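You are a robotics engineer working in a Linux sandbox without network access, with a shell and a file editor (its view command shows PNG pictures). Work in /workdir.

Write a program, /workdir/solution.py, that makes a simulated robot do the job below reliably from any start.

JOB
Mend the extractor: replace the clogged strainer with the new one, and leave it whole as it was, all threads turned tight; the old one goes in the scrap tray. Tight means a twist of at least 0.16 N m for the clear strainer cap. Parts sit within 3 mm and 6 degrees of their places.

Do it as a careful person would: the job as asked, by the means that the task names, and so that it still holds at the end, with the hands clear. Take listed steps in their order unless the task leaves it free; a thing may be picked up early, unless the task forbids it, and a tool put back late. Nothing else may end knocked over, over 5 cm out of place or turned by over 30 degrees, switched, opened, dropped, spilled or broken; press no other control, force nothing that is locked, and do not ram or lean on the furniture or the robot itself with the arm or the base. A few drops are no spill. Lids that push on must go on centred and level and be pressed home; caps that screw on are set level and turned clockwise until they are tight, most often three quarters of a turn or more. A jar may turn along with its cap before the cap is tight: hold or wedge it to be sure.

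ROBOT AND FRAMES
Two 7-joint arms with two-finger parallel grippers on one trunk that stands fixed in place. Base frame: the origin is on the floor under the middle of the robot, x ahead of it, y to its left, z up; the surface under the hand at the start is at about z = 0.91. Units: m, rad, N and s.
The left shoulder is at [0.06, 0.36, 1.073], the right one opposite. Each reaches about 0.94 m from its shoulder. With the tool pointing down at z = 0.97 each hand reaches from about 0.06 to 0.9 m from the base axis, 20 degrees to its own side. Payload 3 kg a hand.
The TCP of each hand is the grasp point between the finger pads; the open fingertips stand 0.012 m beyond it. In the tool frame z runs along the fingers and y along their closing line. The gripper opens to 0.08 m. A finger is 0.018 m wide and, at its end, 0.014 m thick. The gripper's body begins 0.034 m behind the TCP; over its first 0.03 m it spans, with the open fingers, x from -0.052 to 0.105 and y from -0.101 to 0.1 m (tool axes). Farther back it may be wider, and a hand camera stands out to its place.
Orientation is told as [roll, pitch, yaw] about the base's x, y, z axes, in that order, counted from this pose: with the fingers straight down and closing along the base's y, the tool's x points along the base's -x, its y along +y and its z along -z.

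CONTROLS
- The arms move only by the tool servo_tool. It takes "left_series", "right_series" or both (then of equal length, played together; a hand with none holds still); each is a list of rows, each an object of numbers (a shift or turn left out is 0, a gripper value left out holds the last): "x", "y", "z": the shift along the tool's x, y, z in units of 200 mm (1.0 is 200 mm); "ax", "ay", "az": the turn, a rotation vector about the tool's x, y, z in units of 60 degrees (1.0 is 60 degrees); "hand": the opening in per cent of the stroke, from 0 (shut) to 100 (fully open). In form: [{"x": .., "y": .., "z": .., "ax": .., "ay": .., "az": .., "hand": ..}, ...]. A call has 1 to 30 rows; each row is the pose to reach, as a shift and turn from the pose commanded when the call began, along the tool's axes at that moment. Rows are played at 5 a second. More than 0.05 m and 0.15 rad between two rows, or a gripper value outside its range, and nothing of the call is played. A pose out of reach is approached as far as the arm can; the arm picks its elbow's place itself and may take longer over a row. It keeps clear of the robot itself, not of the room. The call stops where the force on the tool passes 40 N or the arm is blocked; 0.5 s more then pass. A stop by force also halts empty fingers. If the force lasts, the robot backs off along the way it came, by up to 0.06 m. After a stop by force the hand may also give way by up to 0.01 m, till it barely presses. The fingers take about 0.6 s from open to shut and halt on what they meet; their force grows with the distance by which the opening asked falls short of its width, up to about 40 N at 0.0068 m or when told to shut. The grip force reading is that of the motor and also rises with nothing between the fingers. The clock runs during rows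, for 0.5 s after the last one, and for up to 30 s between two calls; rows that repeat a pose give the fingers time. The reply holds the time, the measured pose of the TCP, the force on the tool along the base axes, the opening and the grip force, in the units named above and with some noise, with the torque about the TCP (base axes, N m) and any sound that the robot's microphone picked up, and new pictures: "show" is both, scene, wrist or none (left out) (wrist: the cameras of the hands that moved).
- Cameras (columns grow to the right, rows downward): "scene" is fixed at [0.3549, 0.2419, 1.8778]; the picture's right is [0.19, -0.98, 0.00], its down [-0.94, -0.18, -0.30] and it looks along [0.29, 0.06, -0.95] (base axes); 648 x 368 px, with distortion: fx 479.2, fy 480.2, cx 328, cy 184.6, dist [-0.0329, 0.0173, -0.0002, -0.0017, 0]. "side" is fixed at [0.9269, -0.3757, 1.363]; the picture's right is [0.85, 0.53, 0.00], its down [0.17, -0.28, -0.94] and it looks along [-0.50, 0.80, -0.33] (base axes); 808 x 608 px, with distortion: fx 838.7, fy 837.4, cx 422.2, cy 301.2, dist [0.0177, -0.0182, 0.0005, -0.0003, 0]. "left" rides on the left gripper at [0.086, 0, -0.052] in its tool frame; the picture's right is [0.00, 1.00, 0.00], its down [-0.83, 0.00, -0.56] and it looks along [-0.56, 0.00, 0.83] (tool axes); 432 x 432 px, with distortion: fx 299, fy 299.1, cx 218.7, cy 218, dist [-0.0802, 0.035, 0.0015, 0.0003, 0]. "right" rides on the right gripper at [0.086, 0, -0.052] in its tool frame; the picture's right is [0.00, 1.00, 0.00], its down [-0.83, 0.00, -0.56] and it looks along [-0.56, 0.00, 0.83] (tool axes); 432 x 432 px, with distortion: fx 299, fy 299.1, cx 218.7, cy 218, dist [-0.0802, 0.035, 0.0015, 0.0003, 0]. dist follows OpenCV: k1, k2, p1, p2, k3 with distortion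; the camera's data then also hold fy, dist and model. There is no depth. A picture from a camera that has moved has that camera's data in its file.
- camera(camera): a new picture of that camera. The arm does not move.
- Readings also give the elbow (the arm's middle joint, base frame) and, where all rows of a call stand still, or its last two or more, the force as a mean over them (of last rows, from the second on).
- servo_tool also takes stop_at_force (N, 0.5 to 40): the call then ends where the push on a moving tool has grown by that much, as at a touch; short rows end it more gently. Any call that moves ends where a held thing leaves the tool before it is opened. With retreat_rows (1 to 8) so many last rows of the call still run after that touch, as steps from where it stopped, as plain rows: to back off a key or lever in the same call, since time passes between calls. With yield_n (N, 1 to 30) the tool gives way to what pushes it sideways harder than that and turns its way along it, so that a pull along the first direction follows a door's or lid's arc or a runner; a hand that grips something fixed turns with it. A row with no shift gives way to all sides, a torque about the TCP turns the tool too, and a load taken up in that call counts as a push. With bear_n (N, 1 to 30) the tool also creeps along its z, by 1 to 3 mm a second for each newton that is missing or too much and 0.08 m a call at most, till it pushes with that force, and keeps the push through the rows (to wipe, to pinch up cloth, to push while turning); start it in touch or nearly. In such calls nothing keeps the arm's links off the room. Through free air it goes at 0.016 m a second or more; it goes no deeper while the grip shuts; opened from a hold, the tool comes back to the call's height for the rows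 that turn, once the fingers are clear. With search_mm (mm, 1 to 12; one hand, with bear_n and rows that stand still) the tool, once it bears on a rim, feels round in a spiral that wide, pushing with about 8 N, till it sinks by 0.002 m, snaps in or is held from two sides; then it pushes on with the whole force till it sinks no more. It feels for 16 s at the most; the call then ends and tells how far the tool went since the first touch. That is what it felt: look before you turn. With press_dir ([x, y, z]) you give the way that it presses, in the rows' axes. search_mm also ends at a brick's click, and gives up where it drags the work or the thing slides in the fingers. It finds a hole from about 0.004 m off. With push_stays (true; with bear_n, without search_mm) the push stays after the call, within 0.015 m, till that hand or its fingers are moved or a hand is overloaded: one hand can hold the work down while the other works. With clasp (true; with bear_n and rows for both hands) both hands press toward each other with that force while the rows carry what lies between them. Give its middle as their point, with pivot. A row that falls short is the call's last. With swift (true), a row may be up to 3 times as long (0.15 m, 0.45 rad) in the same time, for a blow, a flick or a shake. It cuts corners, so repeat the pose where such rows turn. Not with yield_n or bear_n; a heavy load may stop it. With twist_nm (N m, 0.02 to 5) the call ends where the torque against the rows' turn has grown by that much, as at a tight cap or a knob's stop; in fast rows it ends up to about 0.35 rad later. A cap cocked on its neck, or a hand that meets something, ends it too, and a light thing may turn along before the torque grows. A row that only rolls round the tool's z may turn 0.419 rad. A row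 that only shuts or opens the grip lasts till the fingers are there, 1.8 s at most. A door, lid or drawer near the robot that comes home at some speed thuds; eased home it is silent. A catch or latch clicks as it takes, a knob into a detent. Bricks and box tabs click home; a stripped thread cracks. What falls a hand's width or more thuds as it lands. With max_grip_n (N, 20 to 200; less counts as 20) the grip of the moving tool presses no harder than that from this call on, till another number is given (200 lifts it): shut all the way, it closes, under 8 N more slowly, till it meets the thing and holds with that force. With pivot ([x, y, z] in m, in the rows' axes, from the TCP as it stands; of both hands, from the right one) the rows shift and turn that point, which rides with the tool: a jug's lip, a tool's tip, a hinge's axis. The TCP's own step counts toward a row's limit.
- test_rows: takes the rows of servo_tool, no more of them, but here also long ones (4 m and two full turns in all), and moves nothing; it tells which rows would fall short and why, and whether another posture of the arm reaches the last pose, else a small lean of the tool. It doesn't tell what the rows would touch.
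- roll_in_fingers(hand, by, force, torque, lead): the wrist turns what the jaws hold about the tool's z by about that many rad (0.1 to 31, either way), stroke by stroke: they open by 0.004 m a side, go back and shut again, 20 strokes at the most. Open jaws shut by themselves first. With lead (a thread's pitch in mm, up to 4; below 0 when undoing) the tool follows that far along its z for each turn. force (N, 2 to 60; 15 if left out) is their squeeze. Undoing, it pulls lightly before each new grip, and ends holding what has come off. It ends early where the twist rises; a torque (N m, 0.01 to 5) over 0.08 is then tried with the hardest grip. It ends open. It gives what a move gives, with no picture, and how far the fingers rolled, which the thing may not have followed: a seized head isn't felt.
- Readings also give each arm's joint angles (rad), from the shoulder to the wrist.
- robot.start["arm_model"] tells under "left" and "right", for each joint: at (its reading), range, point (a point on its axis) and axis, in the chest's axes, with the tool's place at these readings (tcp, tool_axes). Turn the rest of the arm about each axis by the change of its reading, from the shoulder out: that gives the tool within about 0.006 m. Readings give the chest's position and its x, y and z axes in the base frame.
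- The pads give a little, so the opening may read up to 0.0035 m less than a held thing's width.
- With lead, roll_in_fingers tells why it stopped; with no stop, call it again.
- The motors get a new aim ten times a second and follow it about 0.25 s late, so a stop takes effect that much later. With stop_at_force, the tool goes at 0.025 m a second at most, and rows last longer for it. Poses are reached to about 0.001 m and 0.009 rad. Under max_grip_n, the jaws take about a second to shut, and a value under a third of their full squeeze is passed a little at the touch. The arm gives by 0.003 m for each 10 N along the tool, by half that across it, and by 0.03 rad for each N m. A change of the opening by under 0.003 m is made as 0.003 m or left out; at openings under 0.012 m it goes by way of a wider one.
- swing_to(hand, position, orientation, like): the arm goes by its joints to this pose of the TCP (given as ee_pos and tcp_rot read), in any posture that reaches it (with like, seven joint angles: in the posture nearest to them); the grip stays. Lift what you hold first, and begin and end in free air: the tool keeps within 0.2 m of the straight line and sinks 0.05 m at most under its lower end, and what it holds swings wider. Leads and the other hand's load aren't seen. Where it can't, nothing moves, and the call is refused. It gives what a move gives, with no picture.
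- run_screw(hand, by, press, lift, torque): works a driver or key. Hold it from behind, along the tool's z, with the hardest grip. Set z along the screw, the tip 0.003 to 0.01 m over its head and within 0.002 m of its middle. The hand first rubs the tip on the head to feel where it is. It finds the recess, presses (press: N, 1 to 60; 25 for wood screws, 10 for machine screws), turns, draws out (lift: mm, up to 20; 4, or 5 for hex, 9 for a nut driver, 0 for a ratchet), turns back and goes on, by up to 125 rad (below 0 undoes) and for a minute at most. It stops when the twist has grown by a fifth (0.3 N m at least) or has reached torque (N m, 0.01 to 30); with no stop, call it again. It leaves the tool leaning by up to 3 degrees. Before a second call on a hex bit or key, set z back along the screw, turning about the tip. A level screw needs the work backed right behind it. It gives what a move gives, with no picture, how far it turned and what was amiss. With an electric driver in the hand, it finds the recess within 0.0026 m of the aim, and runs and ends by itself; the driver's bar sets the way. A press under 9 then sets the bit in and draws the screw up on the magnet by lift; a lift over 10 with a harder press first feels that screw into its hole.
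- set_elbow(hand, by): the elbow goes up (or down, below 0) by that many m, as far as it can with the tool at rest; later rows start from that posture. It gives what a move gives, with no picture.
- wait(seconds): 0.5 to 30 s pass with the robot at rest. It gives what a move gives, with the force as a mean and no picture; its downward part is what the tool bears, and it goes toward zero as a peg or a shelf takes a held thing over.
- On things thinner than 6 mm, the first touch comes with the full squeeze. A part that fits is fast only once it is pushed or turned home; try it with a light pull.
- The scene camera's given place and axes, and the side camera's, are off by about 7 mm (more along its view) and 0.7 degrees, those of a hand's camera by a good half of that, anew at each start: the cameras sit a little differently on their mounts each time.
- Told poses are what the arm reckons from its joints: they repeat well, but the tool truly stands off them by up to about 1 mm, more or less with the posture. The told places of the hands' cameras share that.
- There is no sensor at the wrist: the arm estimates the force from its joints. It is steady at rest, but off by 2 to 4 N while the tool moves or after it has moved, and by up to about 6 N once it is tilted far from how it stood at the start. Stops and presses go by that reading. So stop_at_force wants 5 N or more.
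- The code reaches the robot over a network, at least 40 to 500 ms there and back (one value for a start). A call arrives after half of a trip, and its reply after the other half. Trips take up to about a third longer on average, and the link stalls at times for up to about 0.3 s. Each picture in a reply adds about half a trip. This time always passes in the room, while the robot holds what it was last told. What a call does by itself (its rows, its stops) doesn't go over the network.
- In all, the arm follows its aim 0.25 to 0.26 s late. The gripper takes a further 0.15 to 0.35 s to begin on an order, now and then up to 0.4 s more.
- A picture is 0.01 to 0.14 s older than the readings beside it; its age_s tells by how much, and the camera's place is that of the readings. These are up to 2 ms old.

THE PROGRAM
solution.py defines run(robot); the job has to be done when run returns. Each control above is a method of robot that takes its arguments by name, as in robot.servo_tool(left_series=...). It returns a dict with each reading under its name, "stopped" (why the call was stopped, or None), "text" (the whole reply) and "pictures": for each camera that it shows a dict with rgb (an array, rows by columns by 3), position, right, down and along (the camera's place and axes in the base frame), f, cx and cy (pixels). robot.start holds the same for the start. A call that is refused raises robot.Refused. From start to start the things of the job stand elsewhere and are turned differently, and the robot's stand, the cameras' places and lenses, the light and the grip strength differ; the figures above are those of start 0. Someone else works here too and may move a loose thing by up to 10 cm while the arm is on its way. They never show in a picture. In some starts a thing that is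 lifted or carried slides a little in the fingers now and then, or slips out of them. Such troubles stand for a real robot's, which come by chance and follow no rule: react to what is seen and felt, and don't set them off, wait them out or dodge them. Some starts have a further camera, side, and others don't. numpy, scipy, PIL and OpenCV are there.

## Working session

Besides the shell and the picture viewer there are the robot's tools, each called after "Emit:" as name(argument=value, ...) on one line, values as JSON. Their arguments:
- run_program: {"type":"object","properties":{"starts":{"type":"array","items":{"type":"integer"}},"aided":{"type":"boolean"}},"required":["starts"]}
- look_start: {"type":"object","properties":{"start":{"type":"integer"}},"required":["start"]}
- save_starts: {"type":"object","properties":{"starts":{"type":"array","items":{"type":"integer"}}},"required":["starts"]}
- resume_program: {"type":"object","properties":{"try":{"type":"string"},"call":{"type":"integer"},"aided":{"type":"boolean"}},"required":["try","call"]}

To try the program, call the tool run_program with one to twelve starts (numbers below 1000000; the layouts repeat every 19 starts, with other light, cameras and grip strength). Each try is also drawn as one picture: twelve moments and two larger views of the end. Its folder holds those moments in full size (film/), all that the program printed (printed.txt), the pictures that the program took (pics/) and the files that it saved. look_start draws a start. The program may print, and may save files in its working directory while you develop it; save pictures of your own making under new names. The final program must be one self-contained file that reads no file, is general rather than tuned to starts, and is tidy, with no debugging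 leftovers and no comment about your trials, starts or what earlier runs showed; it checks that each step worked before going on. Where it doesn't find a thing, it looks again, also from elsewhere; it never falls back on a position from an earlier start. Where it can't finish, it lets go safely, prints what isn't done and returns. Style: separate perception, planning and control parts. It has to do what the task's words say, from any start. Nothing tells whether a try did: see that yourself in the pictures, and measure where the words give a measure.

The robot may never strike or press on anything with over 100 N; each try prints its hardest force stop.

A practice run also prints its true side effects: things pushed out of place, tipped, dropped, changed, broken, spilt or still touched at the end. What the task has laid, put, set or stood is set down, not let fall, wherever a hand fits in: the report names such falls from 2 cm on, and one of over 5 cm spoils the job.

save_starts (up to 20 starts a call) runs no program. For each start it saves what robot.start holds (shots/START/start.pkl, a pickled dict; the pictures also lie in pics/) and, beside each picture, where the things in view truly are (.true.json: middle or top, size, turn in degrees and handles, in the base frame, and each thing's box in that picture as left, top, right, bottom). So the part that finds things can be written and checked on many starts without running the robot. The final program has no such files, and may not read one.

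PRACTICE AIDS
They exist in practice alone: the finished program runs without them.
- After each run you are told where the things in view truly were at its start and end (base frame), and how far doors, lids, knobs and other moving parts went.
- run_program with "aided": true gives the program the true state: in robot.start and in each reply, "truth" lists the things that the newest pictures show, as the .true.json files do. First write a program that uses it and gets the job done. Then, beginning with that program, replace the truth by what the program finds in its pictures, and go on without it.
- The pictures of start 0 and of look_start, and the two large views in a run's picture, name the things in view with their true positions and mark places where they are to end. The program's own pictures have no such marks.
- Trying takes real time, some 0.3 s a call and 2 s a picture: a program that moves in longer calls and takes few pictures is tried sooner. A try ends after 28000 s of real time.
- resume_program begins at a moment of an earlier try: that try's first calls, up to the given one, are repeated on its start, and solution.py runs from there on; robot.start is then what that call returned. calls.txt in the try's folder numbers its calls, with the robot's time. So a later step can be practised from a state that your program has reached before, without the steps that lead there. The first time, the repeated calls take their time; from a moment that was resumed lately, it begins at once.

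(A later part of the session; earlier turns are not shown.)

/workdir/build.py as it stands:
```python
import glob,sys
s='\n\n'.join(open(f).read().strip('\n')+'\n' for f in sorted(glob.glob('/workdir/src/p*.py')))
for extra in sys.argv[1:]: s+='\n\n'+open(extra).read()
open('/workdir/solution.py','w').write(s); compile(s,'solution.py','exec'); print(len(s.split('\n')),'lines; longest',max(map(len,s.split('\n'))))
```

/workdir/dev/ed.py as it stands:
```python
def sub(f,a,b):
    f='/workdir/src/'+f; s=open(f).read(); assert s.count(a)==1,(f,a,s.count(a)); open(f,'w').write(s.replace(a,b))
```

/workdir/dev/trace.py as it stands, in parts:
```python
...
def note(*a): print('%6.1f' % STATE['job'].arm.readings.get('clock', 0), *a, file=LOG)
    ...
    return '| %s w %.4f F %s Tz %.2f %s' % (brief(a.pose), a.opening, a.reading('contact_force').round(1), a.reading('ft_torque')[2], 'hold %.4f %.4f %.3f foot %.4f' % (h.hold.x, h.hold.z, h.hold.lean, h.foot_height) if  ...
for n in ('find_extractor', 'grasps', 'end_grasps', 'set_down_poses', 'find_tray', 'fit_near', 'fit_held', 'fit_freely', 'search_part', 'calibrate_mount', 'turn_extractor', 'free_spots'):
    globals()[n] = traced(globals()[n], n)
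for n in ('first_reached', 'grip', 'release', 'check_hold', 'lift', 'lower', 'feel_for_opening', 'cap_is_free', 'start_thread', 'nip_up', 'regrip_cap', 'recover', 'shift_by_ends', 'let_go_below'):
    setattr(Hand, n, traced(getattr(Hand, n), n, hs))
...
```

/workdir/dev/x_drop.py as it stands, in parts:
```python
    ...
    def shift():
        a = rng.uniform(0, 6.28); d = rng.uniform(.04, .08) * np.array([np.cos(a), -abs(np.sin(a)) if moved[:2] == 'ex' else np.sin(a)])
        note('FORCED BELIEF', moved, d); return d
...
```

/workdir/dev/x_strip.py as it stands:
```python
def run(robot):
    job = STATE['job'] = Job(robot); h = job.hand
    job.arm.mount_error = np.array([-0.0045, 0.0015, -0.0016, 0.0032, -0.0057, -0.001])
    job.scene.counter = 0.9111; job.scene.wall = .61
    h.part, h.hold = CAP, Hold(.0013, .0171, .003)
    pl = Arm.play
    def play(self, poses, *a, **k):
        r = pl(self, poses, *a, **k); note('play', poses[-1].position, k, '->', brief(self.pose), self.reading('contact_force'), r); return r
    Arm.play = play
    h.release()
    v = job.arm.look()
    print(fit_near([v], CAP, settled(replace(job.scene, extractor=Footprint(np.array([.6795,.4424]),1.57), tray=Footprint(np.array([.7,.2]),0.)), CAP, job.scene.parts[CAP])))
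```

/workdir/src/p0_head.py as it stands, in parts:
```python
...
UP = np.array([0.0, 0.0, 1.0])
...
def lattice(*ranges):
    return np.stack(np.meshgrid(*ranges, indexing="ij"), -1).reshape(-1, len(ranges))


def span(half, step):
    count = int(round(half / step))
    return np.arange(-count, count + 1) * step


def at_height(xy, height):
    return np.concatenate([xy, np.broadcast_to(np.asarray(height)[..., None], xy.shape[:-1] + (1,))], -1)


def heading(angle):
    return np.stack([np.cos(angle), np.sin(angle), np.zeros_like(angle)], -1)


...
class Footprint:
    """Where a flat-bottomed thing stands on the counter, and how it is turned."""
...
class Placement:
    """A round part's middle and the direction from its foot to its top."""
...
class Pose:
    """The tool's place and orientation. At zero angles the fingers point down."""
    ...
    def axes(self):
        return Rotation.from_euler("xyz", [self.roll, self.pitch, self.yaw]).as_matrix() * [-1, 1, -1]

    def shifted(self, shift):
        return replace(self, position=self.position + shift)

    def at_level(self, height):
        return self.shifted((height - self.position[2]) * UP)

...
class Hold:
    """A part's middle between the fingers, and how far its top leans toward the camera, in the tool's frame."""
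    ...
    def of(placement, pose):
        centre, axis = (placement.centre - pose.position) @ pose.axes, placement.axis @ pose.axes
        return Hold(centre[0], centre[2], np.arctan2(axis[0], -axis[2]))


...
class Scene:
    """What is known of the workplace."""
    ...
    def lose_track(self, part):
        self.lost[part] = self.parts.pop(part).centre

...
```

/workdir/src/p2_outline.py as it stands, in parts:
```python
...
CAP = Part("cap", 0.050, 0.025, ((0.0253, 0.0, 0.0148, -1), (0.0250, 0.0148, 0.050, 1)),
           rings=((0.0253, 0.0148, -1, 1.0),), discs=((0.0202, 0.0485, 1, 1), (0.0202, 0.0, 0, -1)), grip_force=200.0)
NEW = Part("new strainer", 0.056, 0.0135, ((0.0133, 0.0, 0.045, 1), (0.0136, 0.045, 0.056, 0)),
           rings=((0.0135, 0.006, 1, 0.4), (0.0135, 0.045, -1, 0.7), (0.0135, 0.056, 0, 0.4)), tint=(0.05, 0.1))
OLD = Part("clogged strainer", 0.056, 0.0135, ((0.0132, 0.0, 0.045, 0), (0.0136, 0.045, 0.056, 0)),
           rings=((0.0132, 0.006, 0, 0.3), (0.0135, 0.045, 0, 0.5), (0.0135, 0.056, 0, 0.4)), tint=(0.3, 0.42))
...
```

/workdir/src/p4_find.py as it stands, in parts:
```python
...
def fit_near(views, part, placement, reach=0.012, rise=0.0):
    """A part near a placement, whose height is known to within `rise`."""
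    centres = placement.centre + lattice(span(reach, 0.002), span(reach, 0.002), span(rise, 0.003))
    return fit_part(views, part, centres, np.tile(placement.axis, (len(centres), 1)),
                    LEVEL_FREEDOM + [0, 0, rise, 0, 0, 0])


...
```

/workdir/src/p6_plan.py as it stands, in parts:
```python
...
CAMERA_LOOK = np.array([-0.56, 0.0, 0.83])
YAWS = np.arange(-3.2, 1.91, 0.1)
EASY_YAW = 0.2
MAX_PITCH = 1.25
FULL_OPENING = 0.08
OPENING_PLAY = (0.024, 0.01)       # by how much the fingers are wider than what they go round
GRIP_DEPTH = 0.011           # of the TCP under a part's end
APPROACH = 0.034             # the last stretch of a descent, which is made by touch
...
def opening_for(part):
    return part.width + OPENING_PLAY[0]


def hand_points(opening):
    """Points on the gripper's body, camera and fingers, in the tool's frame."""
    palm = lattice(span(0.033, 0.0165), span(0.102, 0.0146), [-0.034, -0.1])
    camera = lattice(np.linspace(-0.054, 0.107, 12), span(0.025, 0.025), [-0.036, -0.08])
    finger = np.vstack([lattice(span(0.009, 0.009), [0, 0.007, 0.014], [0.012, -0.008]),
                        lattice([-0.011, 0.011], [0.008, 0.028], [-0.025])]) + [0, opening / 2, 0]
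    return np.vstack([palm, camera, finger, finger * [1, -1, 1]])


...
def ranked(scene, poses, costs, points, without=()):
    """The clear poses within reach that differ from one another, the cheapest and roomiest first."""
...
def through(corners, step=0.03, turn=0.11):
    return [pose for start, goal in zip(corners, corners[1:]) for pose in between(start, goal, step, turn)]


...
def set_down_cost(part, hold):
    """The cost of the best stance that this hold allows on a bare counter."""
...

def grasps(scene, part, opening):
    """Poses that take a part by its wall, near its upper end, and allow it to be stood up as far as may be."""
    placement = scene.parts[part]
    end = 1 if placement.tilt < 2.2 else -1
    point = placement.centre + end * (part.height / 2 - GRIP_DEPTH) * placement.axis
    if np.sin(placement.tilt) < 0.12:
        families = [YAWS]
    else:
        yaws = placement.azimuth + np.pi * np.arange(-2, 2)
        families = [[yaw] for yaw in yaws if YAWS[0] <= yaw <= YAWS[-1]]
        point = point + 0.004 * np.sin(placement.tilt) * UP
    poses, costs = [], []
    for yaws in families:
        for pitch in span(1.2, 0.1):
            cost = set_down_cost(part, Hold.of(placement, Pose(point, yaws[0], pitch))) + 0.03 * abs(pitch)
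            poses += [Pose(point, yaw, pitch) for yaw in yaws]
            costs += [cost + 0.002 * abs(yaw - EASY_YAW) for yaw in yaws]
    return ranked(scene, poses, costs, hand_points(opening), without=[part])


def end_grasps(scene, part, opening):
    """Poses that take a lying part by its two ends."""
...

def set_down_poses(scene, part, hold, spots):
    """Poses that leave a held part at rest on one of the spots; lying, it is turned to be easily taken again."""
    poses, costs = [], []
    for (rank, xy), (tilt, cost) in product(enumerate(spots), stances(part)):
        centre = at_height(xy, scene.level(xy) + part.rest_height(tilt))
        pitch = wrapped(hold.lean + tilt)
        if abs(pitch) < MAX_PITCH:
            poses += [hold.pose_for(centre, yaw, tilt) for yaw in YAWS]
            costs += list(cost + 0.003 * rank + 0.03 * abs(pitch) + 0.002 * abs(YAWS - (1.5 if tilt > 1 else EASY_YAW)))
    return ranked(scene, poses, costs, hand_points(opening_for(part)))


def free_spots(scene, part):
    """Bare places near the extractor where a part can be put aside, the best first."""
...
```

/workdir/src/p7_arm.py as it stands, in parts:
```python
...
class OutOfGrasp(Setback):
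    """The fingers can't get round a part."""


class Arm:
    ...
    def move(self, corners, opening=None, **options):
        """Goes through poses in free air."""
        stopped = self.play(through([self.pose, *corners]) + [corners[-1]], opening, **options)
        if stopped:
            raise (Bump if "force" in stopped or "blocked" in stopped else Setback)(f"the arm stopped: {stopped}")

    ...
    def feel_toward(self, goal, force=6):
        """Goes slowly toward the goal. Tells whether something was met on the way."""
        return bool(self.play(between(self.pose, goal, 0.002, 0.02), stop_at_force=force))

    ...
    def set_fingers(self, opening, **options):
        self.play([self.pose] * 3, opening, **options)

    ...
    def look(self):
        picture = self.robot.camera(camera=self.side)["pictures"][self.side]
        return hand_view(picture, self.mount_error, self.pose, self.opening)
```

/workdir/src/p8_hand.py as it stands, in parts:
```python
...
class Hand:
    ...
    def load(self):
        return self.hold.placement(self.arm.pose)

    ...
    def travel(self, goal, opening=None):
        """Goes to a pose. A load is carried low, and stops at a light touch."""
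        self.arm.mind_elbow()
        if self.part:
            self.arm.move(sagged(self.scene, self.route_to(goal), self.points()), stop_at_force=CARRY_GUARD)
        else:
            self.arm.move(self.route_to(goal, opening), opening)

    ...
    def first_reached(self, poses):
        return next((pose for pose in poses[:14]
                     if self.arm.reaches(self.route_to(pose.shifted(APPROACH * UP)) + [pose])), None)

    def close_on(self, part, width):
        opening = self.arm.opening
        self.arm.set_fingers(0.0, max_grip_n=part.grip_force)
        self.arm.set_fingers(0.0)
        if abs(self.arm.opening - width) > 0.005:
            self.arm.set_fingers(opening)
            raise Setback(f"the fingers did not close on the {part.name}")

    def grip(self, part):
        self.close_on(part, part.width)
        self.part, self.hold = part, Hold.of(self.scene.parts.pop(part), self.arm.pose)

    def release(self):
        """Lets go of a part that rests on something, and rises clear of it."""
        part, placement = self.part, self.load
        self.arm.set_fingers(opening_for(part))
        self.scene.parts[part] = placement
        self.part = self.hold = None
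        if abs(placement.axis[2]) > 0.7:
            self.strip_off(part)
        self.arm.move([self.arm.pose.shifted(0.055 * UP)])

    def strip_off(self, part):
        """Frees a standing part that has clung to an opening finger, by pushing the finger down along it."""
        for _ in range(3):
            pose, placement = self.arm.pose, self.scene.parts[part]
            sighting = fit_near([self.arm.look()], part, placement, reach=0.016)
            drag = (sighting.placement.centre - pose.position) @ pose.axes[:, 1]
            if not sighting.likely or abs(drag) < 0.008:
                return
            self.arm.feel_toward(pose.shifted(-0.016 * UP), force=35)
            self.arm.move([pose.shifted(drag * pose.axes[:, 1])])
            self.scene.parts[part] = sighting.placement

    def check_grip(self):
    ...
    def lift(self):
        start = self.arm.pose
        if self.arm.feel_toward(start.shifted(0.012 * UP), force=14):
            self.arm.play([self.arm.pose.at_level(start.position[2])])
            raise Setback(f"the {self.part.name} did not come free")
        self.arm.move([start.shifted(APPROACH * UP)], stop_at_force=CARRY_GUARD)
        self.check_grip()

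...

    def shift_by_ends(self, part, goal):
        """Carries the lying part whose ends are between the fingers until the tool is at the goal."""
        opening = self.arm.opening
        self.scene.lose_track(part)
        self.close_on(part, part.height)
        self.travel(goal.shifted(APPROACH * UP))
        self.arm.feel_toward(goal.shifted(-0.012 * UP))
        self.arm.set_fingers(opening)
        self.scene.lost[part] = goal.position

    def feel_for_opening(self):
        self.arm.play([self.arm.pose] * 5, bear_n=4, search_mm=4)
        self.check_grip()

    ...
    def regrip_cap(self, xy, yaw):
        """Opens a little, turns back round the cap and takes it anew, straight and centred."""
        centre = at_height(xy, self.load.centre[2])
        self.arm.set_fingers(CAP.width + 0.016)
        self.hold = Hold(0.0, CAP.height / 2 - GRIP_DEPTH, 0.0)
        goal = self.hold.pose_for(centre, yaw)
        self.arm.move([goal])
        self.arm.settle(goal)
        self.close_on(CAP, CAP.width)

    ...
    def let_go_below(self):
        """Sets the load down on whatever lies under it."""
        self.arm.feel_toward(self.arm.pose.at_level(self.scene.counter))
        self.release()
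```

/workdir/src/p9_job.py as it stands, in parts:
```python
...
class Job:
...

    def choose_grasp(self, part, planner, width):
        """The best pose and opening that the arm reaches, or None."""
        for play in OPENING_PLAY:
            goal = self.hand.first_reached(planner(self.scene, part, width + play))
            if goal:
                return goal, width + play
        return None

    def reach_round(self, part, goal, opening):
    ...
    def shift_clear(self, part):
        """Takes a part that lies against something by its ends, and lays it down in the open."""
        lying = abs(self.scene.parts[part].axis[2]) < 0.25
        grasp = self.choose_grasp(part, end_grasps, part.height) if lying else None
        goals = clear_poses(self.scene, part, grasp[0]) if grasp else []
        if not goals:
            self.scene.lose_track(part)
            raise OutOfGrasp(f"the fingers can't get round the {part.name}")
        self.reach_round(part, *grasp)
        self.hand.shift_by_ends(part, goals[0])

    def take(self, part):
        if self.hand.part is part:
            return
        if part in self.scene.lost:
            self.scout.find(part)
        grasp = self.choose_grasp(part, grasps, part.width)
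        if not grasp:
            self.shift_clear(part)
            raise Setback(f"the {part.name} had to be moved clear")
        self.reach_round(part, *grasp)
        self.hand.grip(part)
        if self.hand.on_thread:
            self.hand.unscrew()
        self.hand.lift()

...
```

```bash
cd /workdir; cat > /tmp/e.py <<'E'
import sys; sys.path.insert(0,'dev')
from ed import sub
sub('p8_hand.py','''        part, placement = self.part, self.load
        self.arm.set_fingers(opening_for(part))
''','''        part, placement, level = self.part, self.load, self.arm.pose.position[2]
        self.arm.set_fingers(opening_for(part))
''')
sub('p8_hand.py','''            self.strip_off(part)
        self.arm.move([self.arm.pose.shifted(0.055 * UP)])

    def strip_off(self, part):
        """Frees a standing part that has clung to an opening finger, by pushing the finger down along it."""
        for _ in range(3):
            pose, placement = self.arm.pose, self.scene.parts[part]
            sighting = fit_near([self.arm.look()], part, placement, reach=0.016)
            drag = (sighting.placement.centre - pose.position) @ pose.axes[:, 1]
            if not sighting.likely or abs(drag) < 0.008:
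                return
            self.arm.feel_toward(pose.shifted(-0.016 * UP), force=35)
            self.arm.move([pose.shifted(drag * pose.axes[:, 1])])
            self.scene.parts[part] = sighting.placement
''','''            self.strip_off(part, level - 0.016)
        self.arm.move([self.arm.pose.at_level(level + 0.055)])

    def strip_off(self, part, level):
        """Frees a standing part that has clung to an opening finger: pushes the finger down along it, and away."""
        for _ in range(3):
            pose, side = self.arm.pose, self.arm.pose.axes[:, 1]
            sighting = fit_near([self.arm.look()], part, self.scene.parts[part], reach=0.016)
            drag = (sighting.placement.centre - pose.position) @ side
            if not sighting.likely or abs(drag) < 0.008:
                return
            self.scene.parts[part] = sighting.placement
            pressed = pose.at_level(level)
            self.arm.play(through([pose, pressed, pressed.shifted(drag * side)], 0.002), stop_at_force=35)
''')
E
python3 /tmp/e.py; python3 build.py dev/trace.py dev/x_strip.py
```

```text
1803 lines; longest 235
```

Emit:
resume_program(try="020_start313", call=91)

```text
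start 313: the program ran to its end; ended at 197 s after 6 calls; force stops 0; side effects: none; picture: runs/025_start313/film.png
truly, at the start (base frame, m): strainer middle [0.563, 0.304, 0.938], turned -124.0 degrees; clear strainer cap middle [0.68, 0.442, 1.02], turned -90.0 degrees; clogged strainer middle [0.68, 0.442, 1.013], turned -90.0 degrees; scrap top [0.661, 0.31, 0.914], turned -105.0 degrees; dirty beaker middle [0.83, -0.04, 0.946], turned -30.0 degrees; scrap tray middle [0.661, 0.31, 0.922], turned -105.0 degrees
truly, at the end (base frame, m): strainer middle [0.563, 0.304, 0.938], turned -124.0 degrees; clear strainer cap middle [0.546, 0.433, 0.935], turned -110.0 degrees; clogged strainer middle [0.679, 0.441, 1.013], turned -90.0 degrees; scrap top [0.661, 0.31, 0.914], turned -105.0 degrees; extractor middle [0.68, 0.484, 0.964], turned -90.0 degrees; scrap tray middle [0.661, 0.31, 0.922], turned -105.0 degrees; top wide drawer middle [0.722, 0.275, 0.752], slid to 0.0 (shut 0.0, open 0.42); kitchen scale tare button middle [0.964, 0.415, 0.929], slid to -0.0 (shut 0.0, open 0.002)
truly, parts that move: top wide drawer slides from 0 (shut) to 420 (open) mm: 0 at the start, 0 to 0 on the way, 0 at the end; kitchen scale tare button slides from 0 (shut) to 2 (open) mm: -0 at the start, -0 to -0 on the way, -0 at the end
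Sighting(score=np.float64(0.8544620484285156), placement=Placement(centre=array([0.5456, 0.4336, 0.9353]), axis=array([-0.,  0.,  1.])))
```

Emit:
resume_program(try="020_start313", call=91)

```text
start 313: the program ran to its end; ended at 197 s after 6 calls; force stops 0; side effects: none; picture: runs/026_start313/film.png
truly, at the start (base frame, m): strainer middle [0.563, 0.304, 0.938], turned -124.0 degrees; clear strainer cap middle [0.68, 0.442, 1.02], turned -90.0 degrees; clogged strainer middle [0.68, 0.442, 1.013], turned -90.0 degrees; scrap top [0.661, 0.31, 0.914], turned -105.0 degrees; dirty beaker middle [0.83, -0.04, 0.946], turned -30.0 degrees; scrap tray middle [0.661, 0.31, 0.922], turned -105.0 degrees
truly, at the end (base frame, m): strainer middle [0.563, 0.304, 0.938], turned -124.0 degrees; clear strainer cap middle [0.551, 0.441, 0.935], turned -122.0 degrees; clogged strainer middle [0.679, 0.441, 1.013], turned -90.0 degrees; scrap top [0.661, 0.31, 0.914], turned -105.0 degrees; extractor middle [0.68, 0.484, 0.964], turned -90.0 degrees; scrap tray middle [0.661, 0.31, 0.922], turned -105.0 degrees; top wide drawer middle [0.722, 0.275, 0.752], slid to 0.0 (shut 0.0, open 0.42); kitchen scale tare button middle [0.964, 0.415, 0.929], slid to -0.0 (shut 0.0, open 0.002)
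truly, parts that move: top wide drawer slides from 0 (shut) to 420 (open) mm: 0 at the start, 0 to 0 on the way, 0 at the end; kitchen scale tare button slides from 0 (shut) to 2 (open) mm: -0 at the start, -0 to -0 on the way, -0 at the end
Sighting(score=np.float64(0.8662849953235865), placement=Placement(centre=array([0.5505, 0.4411, 0.9356]), axis=array([ 0.0001, -0.    ,  1.    ])))
```

```bash
cd /workdir; cat runs/02[56]_start313/log.txt | cut -c1-250
```

```text
 190.8 play [0.5486 0.4423 0.9526] {} -> P([0.5487 0.4423 0.9526] y0.00 p0.00) [1.3 0.2 0.3] None
 190.8 fit_near cap -> S(0.77 [0.548  0.4299 0.9364] tilt 1 az -94)  (0s)
 195.0 play [0.5487 0.4298 0.9365] {'stop_at_force': 35} -> P([0.5492 0.4307 0.9364] y0.00 p0.00) [-0.7  1.1  0.2] None
 195.0 fit_near cap -> S(0.64 [0.5455 0.4334 0.9365] tilt 1 az 6)  (0s)
 196.8 play [0.5492 0.4307 1.0076] {} -> P([0.5488 0.43   1.0077] y0.00 p0.00) [ 0.8  1.9 -0.6] None
 196.8 release  -> None | P([0.5488 0.43   1.0077] y0.00 p0.00) w 0.0745 F [ 0.8  1.9 -0.6] Tz 0.11  (7s)
 196.8 fit_near cap -> S(0.85 [0.5456 0.4336 0.9353] tilt 0 az 138)  (0s)
 191.0 play [0.5486 0.4423 0.9526] {} -> P([0.5487 0.4423 0.9526] y0.00 p0.00) [1.3 0.2 0.3] None
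 191.0 fit_near cap -> S(0.77 [0.5481 0.4299 0.9364] tilt 1 az -94)  (0s)
 195.2 play [0.5487 0.4298 0.9365] {'stop_at_force': 35} -> P([0.5508 0.4324 0.9428] y0.00 p-0.01) [ 0.3  5.8 13.5] None
 195.2 fit_near cap -> S(0.27 [0.5561 0.4226 0.9361] tilt 1 az -94)  (0s)
 197.0 play [0.5508 0.4324 1.0076] {} -> P([0.5492 0.43   1.0018] y0.00 p0.00) [ 2.2  0.7 -1.1] None
 197.0 release  -> None | P([0.5492 0.43   1.0018] y0.00 p0.00) w 0.0745 F [ 2.2  0.7 -1.1] Tz 0.10  (8s)
 197.0 fit_near cap -> S(0.87 [0.5505 0.4411 0.9356] tilt 0 az -38)  (0s)
```

```bash
cd /workdir; cat > /tmp/e.py <<'E'
import sys; sys.path.insert(0,'dev')
from ed import sub
sub('p6_plan.py','YAWS = np.arange(-3.2, 1.91, 0.1)','YAWS = np.arange(-3.4, 2.01, 0.1)')
sub('p6_plan.py','FULL_OPENING = 0.08\n','FULL_OPENING = 0.08\nFINGER_WIDTH = 0.018\n')
sub('p6_plan.py','lattice(span(0.009, 0.009), [0, 0.007, 0.014], [0.012, -0.008])','lattice(FINGER_WIDTH * span(0.5, 0.5), [0, 0.007, 0.014], [0.012, -0.008])')
sub('p6_plan.py','''def grasps(scene, part, opening):
    """Poses that take a part by its wall, near its upper end, and allow it to be stood up as far as may be."""
''','''def yaws_along(azimuth):
    return [yaw for yaw in azimuth + np.pi * np.arange(-3, 3) if YAWS[0] <= yaw <= YAWS[-1]]


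def grasps(scene, part):
    """Sets of poses, each with its opening, that take a part by its wall near its upper end, and allow it to be
    stood up as far as may be."""
''')
sub('p6_plan.py','''        yaws = placement.azimuth + np.pi * np.arange(-2, 2)
        families = [[yaw] for yaw in yaws if YAWS[0] <= yaw <= YAWS[-1]]
''','''        families = [[yaw] for yaw in yaws_along(placement.azimuth)]
''')
s=open('src/p6_plan.py').read()
a=s.index('    return ranked(scene, poses, costs, hand_points(opening), without=[part])\n\n\ndef end_grasps'); b=s.index('def set_down_poses')
s=s[:a]+'''    for opening in part.width + np.array(OPENING_PLAY):
        yield ranked(scene, poses, costs, hand_points(opening), without=[part]), opening


def makeshift_grasps(scene, part):
    """Sets of poses, each with its opening, that take a lying part anywhere along its wall or by its ends."""
    placement = scene.parts[part]
    by_wall = part.width, 0.0, placement.centre + 0.004 * UP + span(0.016, 0.008)[:, None] * placement.axis
    by_ends = part.height, np.pi / 2, [placement.centre + (part.radius - 0.008) * UP]
    for skew, (width, turn, points) in product((0.0, 0.3, -0.3, 0.55, -0.55), (by_wall, by_ends)):
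        opening = (width + FINGER_WIDTH * np.sin(abs(skew))) / np.cos(skew) + OPENING_PLAY[1]
        poses = [Pose(*values) for values in product(points, yaws_along(placement.azimuth + turn + skew), span(1.2, 0.1))]
        costs = [0.03 * abs(pose.pitch) + 0.5 * np.linalg.norm(pose.position - placement.centre) for pose in poses]
        if opening < FULL_OPENING:
            yield ranked(scene, poses, costs, hand_points(opening), without=[part]), opening


def clear_poses(scene, part, grasp):
    """Poses that leave a lying part, taken in this makeshift pose, where it can be taken properly."""
    now, poses, costs = scene.parts[part], [], []
    for (rank, xy), turn in product(enumerate(free_spots(scene, part)), span(1.6, 0.8)):
        then = Placement(at_height(xy, scene.counter + part.radius), heading(now.azimuth + turn))
        if YAWS[0] <= grasp.yaw + turn <= YAWS[-1]:
            ways, _ = next(grasps(replace(scene, parts={**scene.parts, part: then}), part))
            onward = min((set_down_cost(part, Hold.of(then, way)) for way in ways), default=2.0)
            poses.append(replace(grasp.shifted(then.centre - now.centre), yaw=grasp.yaw + turn))
            costs.append(onward + 0.003 * (rank + abs(turn)))
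    return ranked(scene, poses, costs, hand_points(FULL_OPENING), without=[part])


'''+s[b:]
open('src/p6_plan.py','w').write(s)
sub('p9_job.py','''    def choose_grasp(self, part, planner, width):
        """The best pose and opening that the arm reaches, or None."""
        for play in OPENING_PLAY:
            goal = self.hand.first_reached(planner(self.scene, part, width + play))
            if goal:
                return goal, width + play
        return None
''','''    def choose_grasp(self, options):
        """The best pose that the arm reaches and its opening, or None."""
        for poses, opening in options:
            goal = self.hand.first_reached(poses)
            if goal:
                return goal, opening
        return None
''')
sub('p9_job.py','''        """Takes a part that lies against something by its ends, and lays it down in the open."""''','''        """Takes a part that lies near something in any way, and lays it down in the open."""''')
sub('p9_job.py','self.choose_grasp(part, end_grasps, part.height) if lying','self.choose_grasp(makeshift_grasps(self.scene, part)) if lying')
sub('p9_job.py','self.choose_grasp(part, grasps, part.width)','self.choose_grasp(grasps(self.scene, part))')
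sub('p9_job.py','self.hand.shift_by_ends(part, goals[0])','self.hand.shift(part, goals[0])')
E
python3 /tmp/e.py; grep -n "FORCED\|calibrate\|find_tray\|search_part\|turn_extr" runs/020_start318/log.txt | cut -c1-230 | head -30; tail -3 runs/020_start318/calls.txt
```

```text
4:  29.6 calibrate_mount  -> [2: [-0.0005  0.0028 -0.0038 -0.0059 -0.0031 -0.0107] S(0.87 [0.7297 0.3917 1.0156] tilt 0 az 0)]  (16s)
5:  29.6 turn_extractor  -> Footprint(xy=array([0.7297, 0.3917]), yaw=np.float64(1.56))  (1s)
6:  43.6 find_tray  -> Footprint(xy=array([0.677 , 0.2354]), yaw=np.float64(1.899))  (0s)
7:  43.6 search_part new strainer -> [3: S(0.86 [0.5982 0.3893 0.9387] tilt 0 az 164) S(0.63 [1.063  0.1822 0.9388] tilt 0 az 138)]  (4s)
46: 231.0 find_tray  -> Footprint(xy=array([0.6747, 0.2334]), yaw=np.float64(1.8829999999999998))  (0s)
55: 246.0 find_tray  -> Footprint(xy=array([0.6762, 0.2332]), yaw=np.float64(1.899))  (0s)
64: 275.2 FORCED DROP new strainer 0.45 P([0.6495 0.3896 1.0575] y0.08 p0.00)
67: 285.1 find_tray  -> Footprint(xy=array([0.6761, 0.2356]), yaw=np.float64(1.899))  (0s)
68: 302.2 search_part new strainer -> [2: S(0.74 [0.6274 0.3428 0.9247] tilt 90 az -124) S(0.72 [0.6274 0.3428 0.9246] tilt 90 az 56)]  (54s)
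69: 332.1 search_part new strainer -> [2: S(0.82 [0.6271 0.3429 0.9243] tilt 90 az -124) S(0.78 [0.6271 0.3428 0.9243] tilt 90 az 56)]  (23s)
80: 353.3 find_tray  -> Footprint(xy=array([0.6763, 0.2356]), yaw=np.float64(1.899))  (0s)
81: 368.1 search_part new strainer -> [2: S(0.79 [0.6271 0.3428 0.9245] tilt 90 az -124) S(0.74 [0.6271 0.3427 0.9245] tilt 90 az 56)]  (38s)
92: 395.9 find_tray  -> Footprint(xy=array([0.6762, 0.2356]), yaw=np.float64(1.872))  (0s)
93: 410.7 search_part new strainer -> [2: S(0.79 [0.6271 0.3428 0.9244] tilt 90 az -124) S(0.74 [0.627  0.3427 0.9244] tilt 90 az 56)]  (50s)
104: 437.5 find_tray  -> Footprint(xy=array([0.6764, 0.2357]), yaw=np.float64(1.899))  (0s)
105: 453.1 search_part new strainer -> [2: S(0.79 [0.6272 0.3429 0.9242] tilt 90 az -124) S(0.74 [0.6272 0.3429 0.9242] tilt 90 az 56)]  (21s)
116: 478.4 find_tray  -> Footprint(xy=array([0.6763, 0.2358]), yaw=np.float64(1.899))  (0s)
117: 494.0 search_part new strainer -> [2: S(0.78 [0.627  0.3428 0.9244] tilt 90 az -124) S(0.75 [0.6269 0.3426 0.9244] tilt 90 az 56)]  (43s)
128: 521.3 find_tray  -> Footprint(xy=array([0.6766, 0.2356]), yaw=np.float64(1.899))  (0s)
129: 537.0 search_part new strainer -> [2: S(0.79 [0.627  0.3428 0.9243] tilt 90 az -124) S(0.74 [0.6271 0.3429 0.9244] tilt 90 az 56)]  (21s)
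140: 564.1 find_tray  -> Footprint(xy=array([0.6765, 0.2356]), yaw=np.float64(1.899))  (0s)
141: 579.8 search_part new strainer -> [2: S(0.79 [0.627  0.3429 0.9243] tilt 90 az -124) S(0.75 [0.627  0.3428 0.9243] tilt 90 az 56)]  (19s)
152: 606.5 find_tray  -> Footprint(xy=array([0.6761, 0.2355]), yaw=np.float64(1.899))  (0s)
153: 622.2 search_part new strainer -> [2: S(0.79 [0.6272 0.3429 0.9244] tilt 90 az -124) S(0.75 [0.6271 0.3427 0.9244] tilt 90 az 56)]  (15s)
164: 644.3 find_tray  -> Footprint(xy=array([0.6765, 0.2356]), yaw=np.float64(1.899))  (0s)
165: 660.0 search_part new strainer -> [2: S(0.79 [0.6271 0.3427 0.9246] tilt 90 az -124) S(0.74 [0.6271 0.3427 0.9246] tilt 90 az 56)]  (18s)
176: 686.0 find_tray  -> Footprint(xy=array([0.6763, 0.2357]), yaw=np.float64(1.899))  (0s)
177: 700.9 search_part new strainer -> [2: S(0.79 [0.6272 0.3427 0.9243] tilt 90 az -124) S(0.74 [0.6272 0.3426 0.9243] tilt 90 az 56)]  (19s)
188: 727.2 find_tray  -> Footprint(xy=array([0.6761, 0.2358]), yaw=np.float64(1.899))  (0s)
189: 743.0 search_part new strainer -> [2: S(0.78 [0.6271 0.3429 0.9245] tilt 90 az -124) S(0.74 [0.6271 0.3428 0.9246] tilt 90 az 56)]  (20s)
290 743.1 s camera
291 765.6 s wait
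292 767.2 s servo_tool
```

```bash
cd /workdir; cat > /tmp/e.py <<'E'
import sys; sys.path.insert(0,'dev')
from ed import sub
sub('p8_hand.py','''    def close_on(self, part, width):
''','''    def close_on(self, part, play=0.005):
''')
sub('p8_hand.py','if abs(self.arm.opening - width) > 0.005:','if not -0.005 < self.arm.opening - part.width < play:')
sub('p8_hand.py','''    def grip(self, part):
        self.close_on(part, part.width)
''','''    def grip(self, part, play=0.005):
        self.close_on(part, play)
''')
sub('p8_hand.py','self.close_on(CAP, CAP.width)','self.close_on(CAP)')
sub('p8_hand.py','''        self.arm.set_fingers(opening_for(part))
        self.scene.parts[part] = placement
''','''        self.arm.set_fingers(self.arm.opening + OPENING_PLAY[0])
        self.scene.parts[part] = placement
''')
s=open('src/p8_hand.py').read()
a=s.index('    def shift_by_ends'); b=s.index('    def feel_for_opening')
s=s[:a]+'''    def shift(self, part, goal):
        """Carries a part by a makeshift grasp until the tool is over the goal, and lays it down there."""
        self.grip(part, play=FULL_OPENING)
        try:
            self.lift()
            self.travel(goal.shifted(APPROACH * UP))
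        finally:
            if self.part:
                self.let_go_below()
                self.scene.lose_track(part)

'''+s[b:]
open('src/p8_hand.py','w').write(s)
sub('p7_arm.py','''    """The fingers can't get round a part."""
''','''    """The fingers can't get round a part."""
    weight = 3
''')
E
python3 /tmp/e.py; sed -i "s/'end_grasps', //; s/'grasps', //; s/'shift_by_ends'/'shift'/" dev/trace.py; sed -n 60,80p runs/020_start318/log.txt | cut -c1-200; awk '$2>300 && $2<360' runs/020_start318/calls.txt | tr '\n' ';'; grep "release" runs/020_start318/log.txt | cut -c1-200
```

```text
 261.1 fit_near new strainer -> S(0.86 [0.5998 0.3895 0.9383] tilt 0 az 144)  (0s)
 264.7 grip new strainer -> None | P([0.5991 0.389  0.9548] y0.01 p0.00) w 0.0268 F [ 0.4 -1.3  0.9] Tz -0.04 hold -0.0007 0.0167 0.003 foot -0.0006 (3s)
 268.5 lift  -> None | P([0.5988 0.3889 0.9894] y0.01 p0.00) w 0.0268 F [ 0.9  0.1 -1.9] Tz -0.09 hold -0.0007 0.0167 0.003 foot 0.0340 (6s)
 275.2   stop None ['heard: thud'] P([0.6495 0.3896 1.0575] y0.08 p0.00) [-1.  -0.3  0.9]
 275.2 FORCED DROP new strainer 0.45 P([0.6495 0.3896 1.0575] y0.08 p0.00)
 281.2 recover  -> None | P([0.6495 0.3897 1.0576] y0.08 p0.00) w 0.0504 F [-0.9 -0.4  0.9] Tz 0.00  (2s)
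 285.1 find_extractor  -> Footprint(xy=array([0.7293, 0.3903]), yaw=np.float64(1.555))  (1s)
 285.1 find_tray  -> Footprint(xy=array([0.6761, 0.2356]), yaw=np.float64(1.899))  (0s)
 302.2 search_part new strainer -> [2: S(0.74 [0.6274 0.3428 0.9247] tilt 90 az -124) S(0.72 [0.6274 0.3428 0.9246] tilt 90 az 56)]  (54s)
 332.1 search_part new strainer -> [2: S(0.82 [0.6271 0.3429 0.9243] tilt 90 az -124) S(0.78 [0.6271 0.3428 0.9243] tilt 90 az 56)]  (23s)
 332.1 grasps new strainer -> [0: ]  (0s)
 332.1 first_reached  -> None | P([0.6399 0.2912 1.0275] y1.80 p-0.25) w 0.0801 F [ 1.3 -0.7  0.7] Tz -0.07  (0s)
 332.1 grasps new strainer -> [0: ]  (0s)
 332.1 first_reached  -> None | P([0.6399 0.2912 1.0275] y1.80 p-0.25) w 0.0801 F [ 1.3 -0.7  0.7] Tz -0.07  (0s)
 332.1 end_grasps new strainer -> [0: ]  (0s)
 332.1 first_reached  -> None | P([0.6399 0.2912 1.0275] y1.80 p-0.25) w 0.0801 F [ 1.3 -0.7  0.7] Tz -0.07  (0s)
 332.1 end_grasps new strainer -> [0: ]  (0s)
 332.1 first_reached  -> None | P([0.6399 0.2912 1.0275] y1.80 p-0.25) w 0.0801 F [ 1.3 -0.7  0.7] Tz -0.07  (0s)
 348.4 recover  -> None | P([0.6398 0.2913 1.0274] y1.80 p-0.25) w 0.0801 F [ 1.2 -0.6  0.7] Tz -0.06  (8s)
 353.3 find_extractor  -> Footprint(xy=array([0.7294, 0.3897]), yaw=np.float64(1.528))  (1s)
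 353.3 find_tray  -> Footprint(xy=array([0.6763, 0.2356]), yaw=np.float64(1.899))  (0s)
152 302.2 s servo_tool;153 302.3 s camera;154 323.1 s test_rows;155 323.2 s test_rows;156 327.5 s servo_tool;157 327.6 s camera;158 327.8 s test_rows;159 332.1 s servo_tool;160 332.2 s camera;161 348.4 s wait;162 348.5 s test_rows;163 353.3 s servo_tool;164 353.4 s camera;165 354.2 s test_rows;166 358.5 s servo_tool;167 358.6 s camera;168 358.8 s test_rows; 197.0 release  -> None | P([0.8091 0.2778 1.0048] y1.70 p0.02) w 0.0744 F [-0.1 -0.3 -0.7] Tz -0.12  (2s)
 246.0 release  -> None | P([0.6716 0.2333 1.0147] y-0.01 p-0.01) w 0.0508 F [0.2 0.3 1.2] Tz -0.02  (2s)
```

```bash
cd /workdir; cat > dev/x_res318.py <<'E'
def prepare_test(robot, job):
    sc = job.scene
    job.arm.mount_error = np.array([-0.0005, 0.0028, -0.0038, -0.0059, -0.0031, -0.0107])
    sc.counter = .9106; sc.extractor = Footprint(np.array([0.7297, 0.3917]), 1.56); sc.wall = .3917 + .168
    sc.tray = Footprint(np.array([0.6762, 0.2356]), 1.899)
    sc.bare = pickle.load(open('/workdir/runs/020_start318/bare.pkl', 'rb'))[0]
    sc.parts = {CAP: Placement(np.array([.8091, .2778, .9356]), UP), OLD: Placement(np.array([.6716, .2333, .9426]), UP)}
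    sc.lost = {NEW: np.array([.627, .343, .924])}
    job.prepare = job.take_cap_off = job.discard_old_strainer = lambda: None
E
cat > /tmp/t.py <<'E'
import glob,time,pickle,sys
for f in sorted(glob.glob('/workdir/src/p[0-8]*.py')): exec(compile(open(f).read(),f,'exec'))
np.set_printoptions(precision=3,suppress=True)
class J: pass
job=J(); job.scene=Scene(); job.arm=J()
exec(open('dev/x_res318.py').read()); prepare_test(None,job); sc=job.scene
sc.note(NEW,Placement(np.array([0.6271,0.3429,0.9243]),heading(np.radians(-124.))))
t=time.time()
for poses,o in chain(grasps(sc,NEW),makeshift_grasps(sc,NEW)): print('%.3f'%o,len(poses),poses[:1],'%.1fs'%(time.time()-t))
E
python3 /tmp/t.py;  python3 build.py dev/trace.py dev/x_res318.py
```

```text
0.051 0 [] 0.1s
0.037 0 [] 0.2s
0.037 1 [Pose(position=array([0.632, 0.35 , 0.928]), yaw=np.float64(-2.1642082724729685), pitch=np.float64(0.6000000000000001), roll=0.0)] 0.3s
0.066 0 [] 0.3s
0.044 2 [Pose(position=array([0.618, 0.33 , 0.928]), yaw=np.float64(1.2773843811168246), pitch=np.float64(-0.2), roll=0.0)] 0.5s
0.074 0 [] 0.5s
0.044 0 [] 0.7s
0.074 0 [] 0.7s
0.053 1 [Pose(position=array([0.618, 0.33 , 0.928]), yaw=np.float64(-1.6142082724729685), pitch=np.float64(0.4), roll=0.0)] 0.8s
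0.053 3 [Pose(position=array([0.632, 0.35 , 0.928]), yaw=np.float64(0.4273843811168243), pitch=np.float64(-0.4), roll=0.0)] 1.0s
1812 lines; longest 235
```

Emit:
resume_program(try="020_start318", call=160)

```text
start 318: the program ran to its end; ended at 775 s after 182 calls; force stops 0; side effects: none; picture: runs/027_start318/film.png
truly, at the start (base frame, m): strainer middle [0.599, 0.389, 0.938], turned 163.0 degrees; clear strainer cap middle [0.73, 0.392, 1.02], turned -90.0 degrees; clogged strainer middle [0.73, 0.392, 1.013], turned -90.0 degrees; scrap top [0.676, 0.235, 0.914], turned 107.0 degrees; extractor middle [0.73, 0.435, 0.964], turned -90.0 degrees
truly, at the end (base frame, m): strainer middle [0.729, 0.391, 1.013], turned -3.0 degrees; clear strainer cap middle [0.73, 0.392, 1.02], turned -56.0 degrees; clogged strainer middle [0.674, 0.233, 0.942], turned -143.0 degrees; scrap top [0.676, 0.235, 0.914], turned 107.0 degrees; extractor middle [0.73, 0.435, 0.964], turned -90.0 degrees; scrap tray middle [0.676, 0.235, 0.922], turned 107.0 degrees; kitchen scale tare button middle [1.014, 0.365, 0.929], slid to -0.0 (shut 0.0, open 0.002); medium measuring cylinder middle [1.05, 0.18, 1.01], turned -90.0 degrees; top wide drawer middle [0.771, 0.225, 0.752], slid to 0.0 (shut 0.0, open 0.42); kitchen scale middle [1.1, 0.42, 0.919], turned -90.0 degrees
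truly, parts that move: kitchen scale tare button slides from 0 (shut) to 2 (open) mm: -0 at the start, -0 to -0 on the way, -0 at the end; top wide drawer slides from 0 (shut) to 420 (open) mm: 0 at the start, 0 to 0 on the way, 0 at the end; middle wide drawer slides from 0 (shut) to 420 (open) mm: 0 at the start, 0 to 0 on the way, 0 at the end
Setback: the new strainer had to be moved clear.
Setback: the new strainer has to be taken anew.
The extractor is mended.
```

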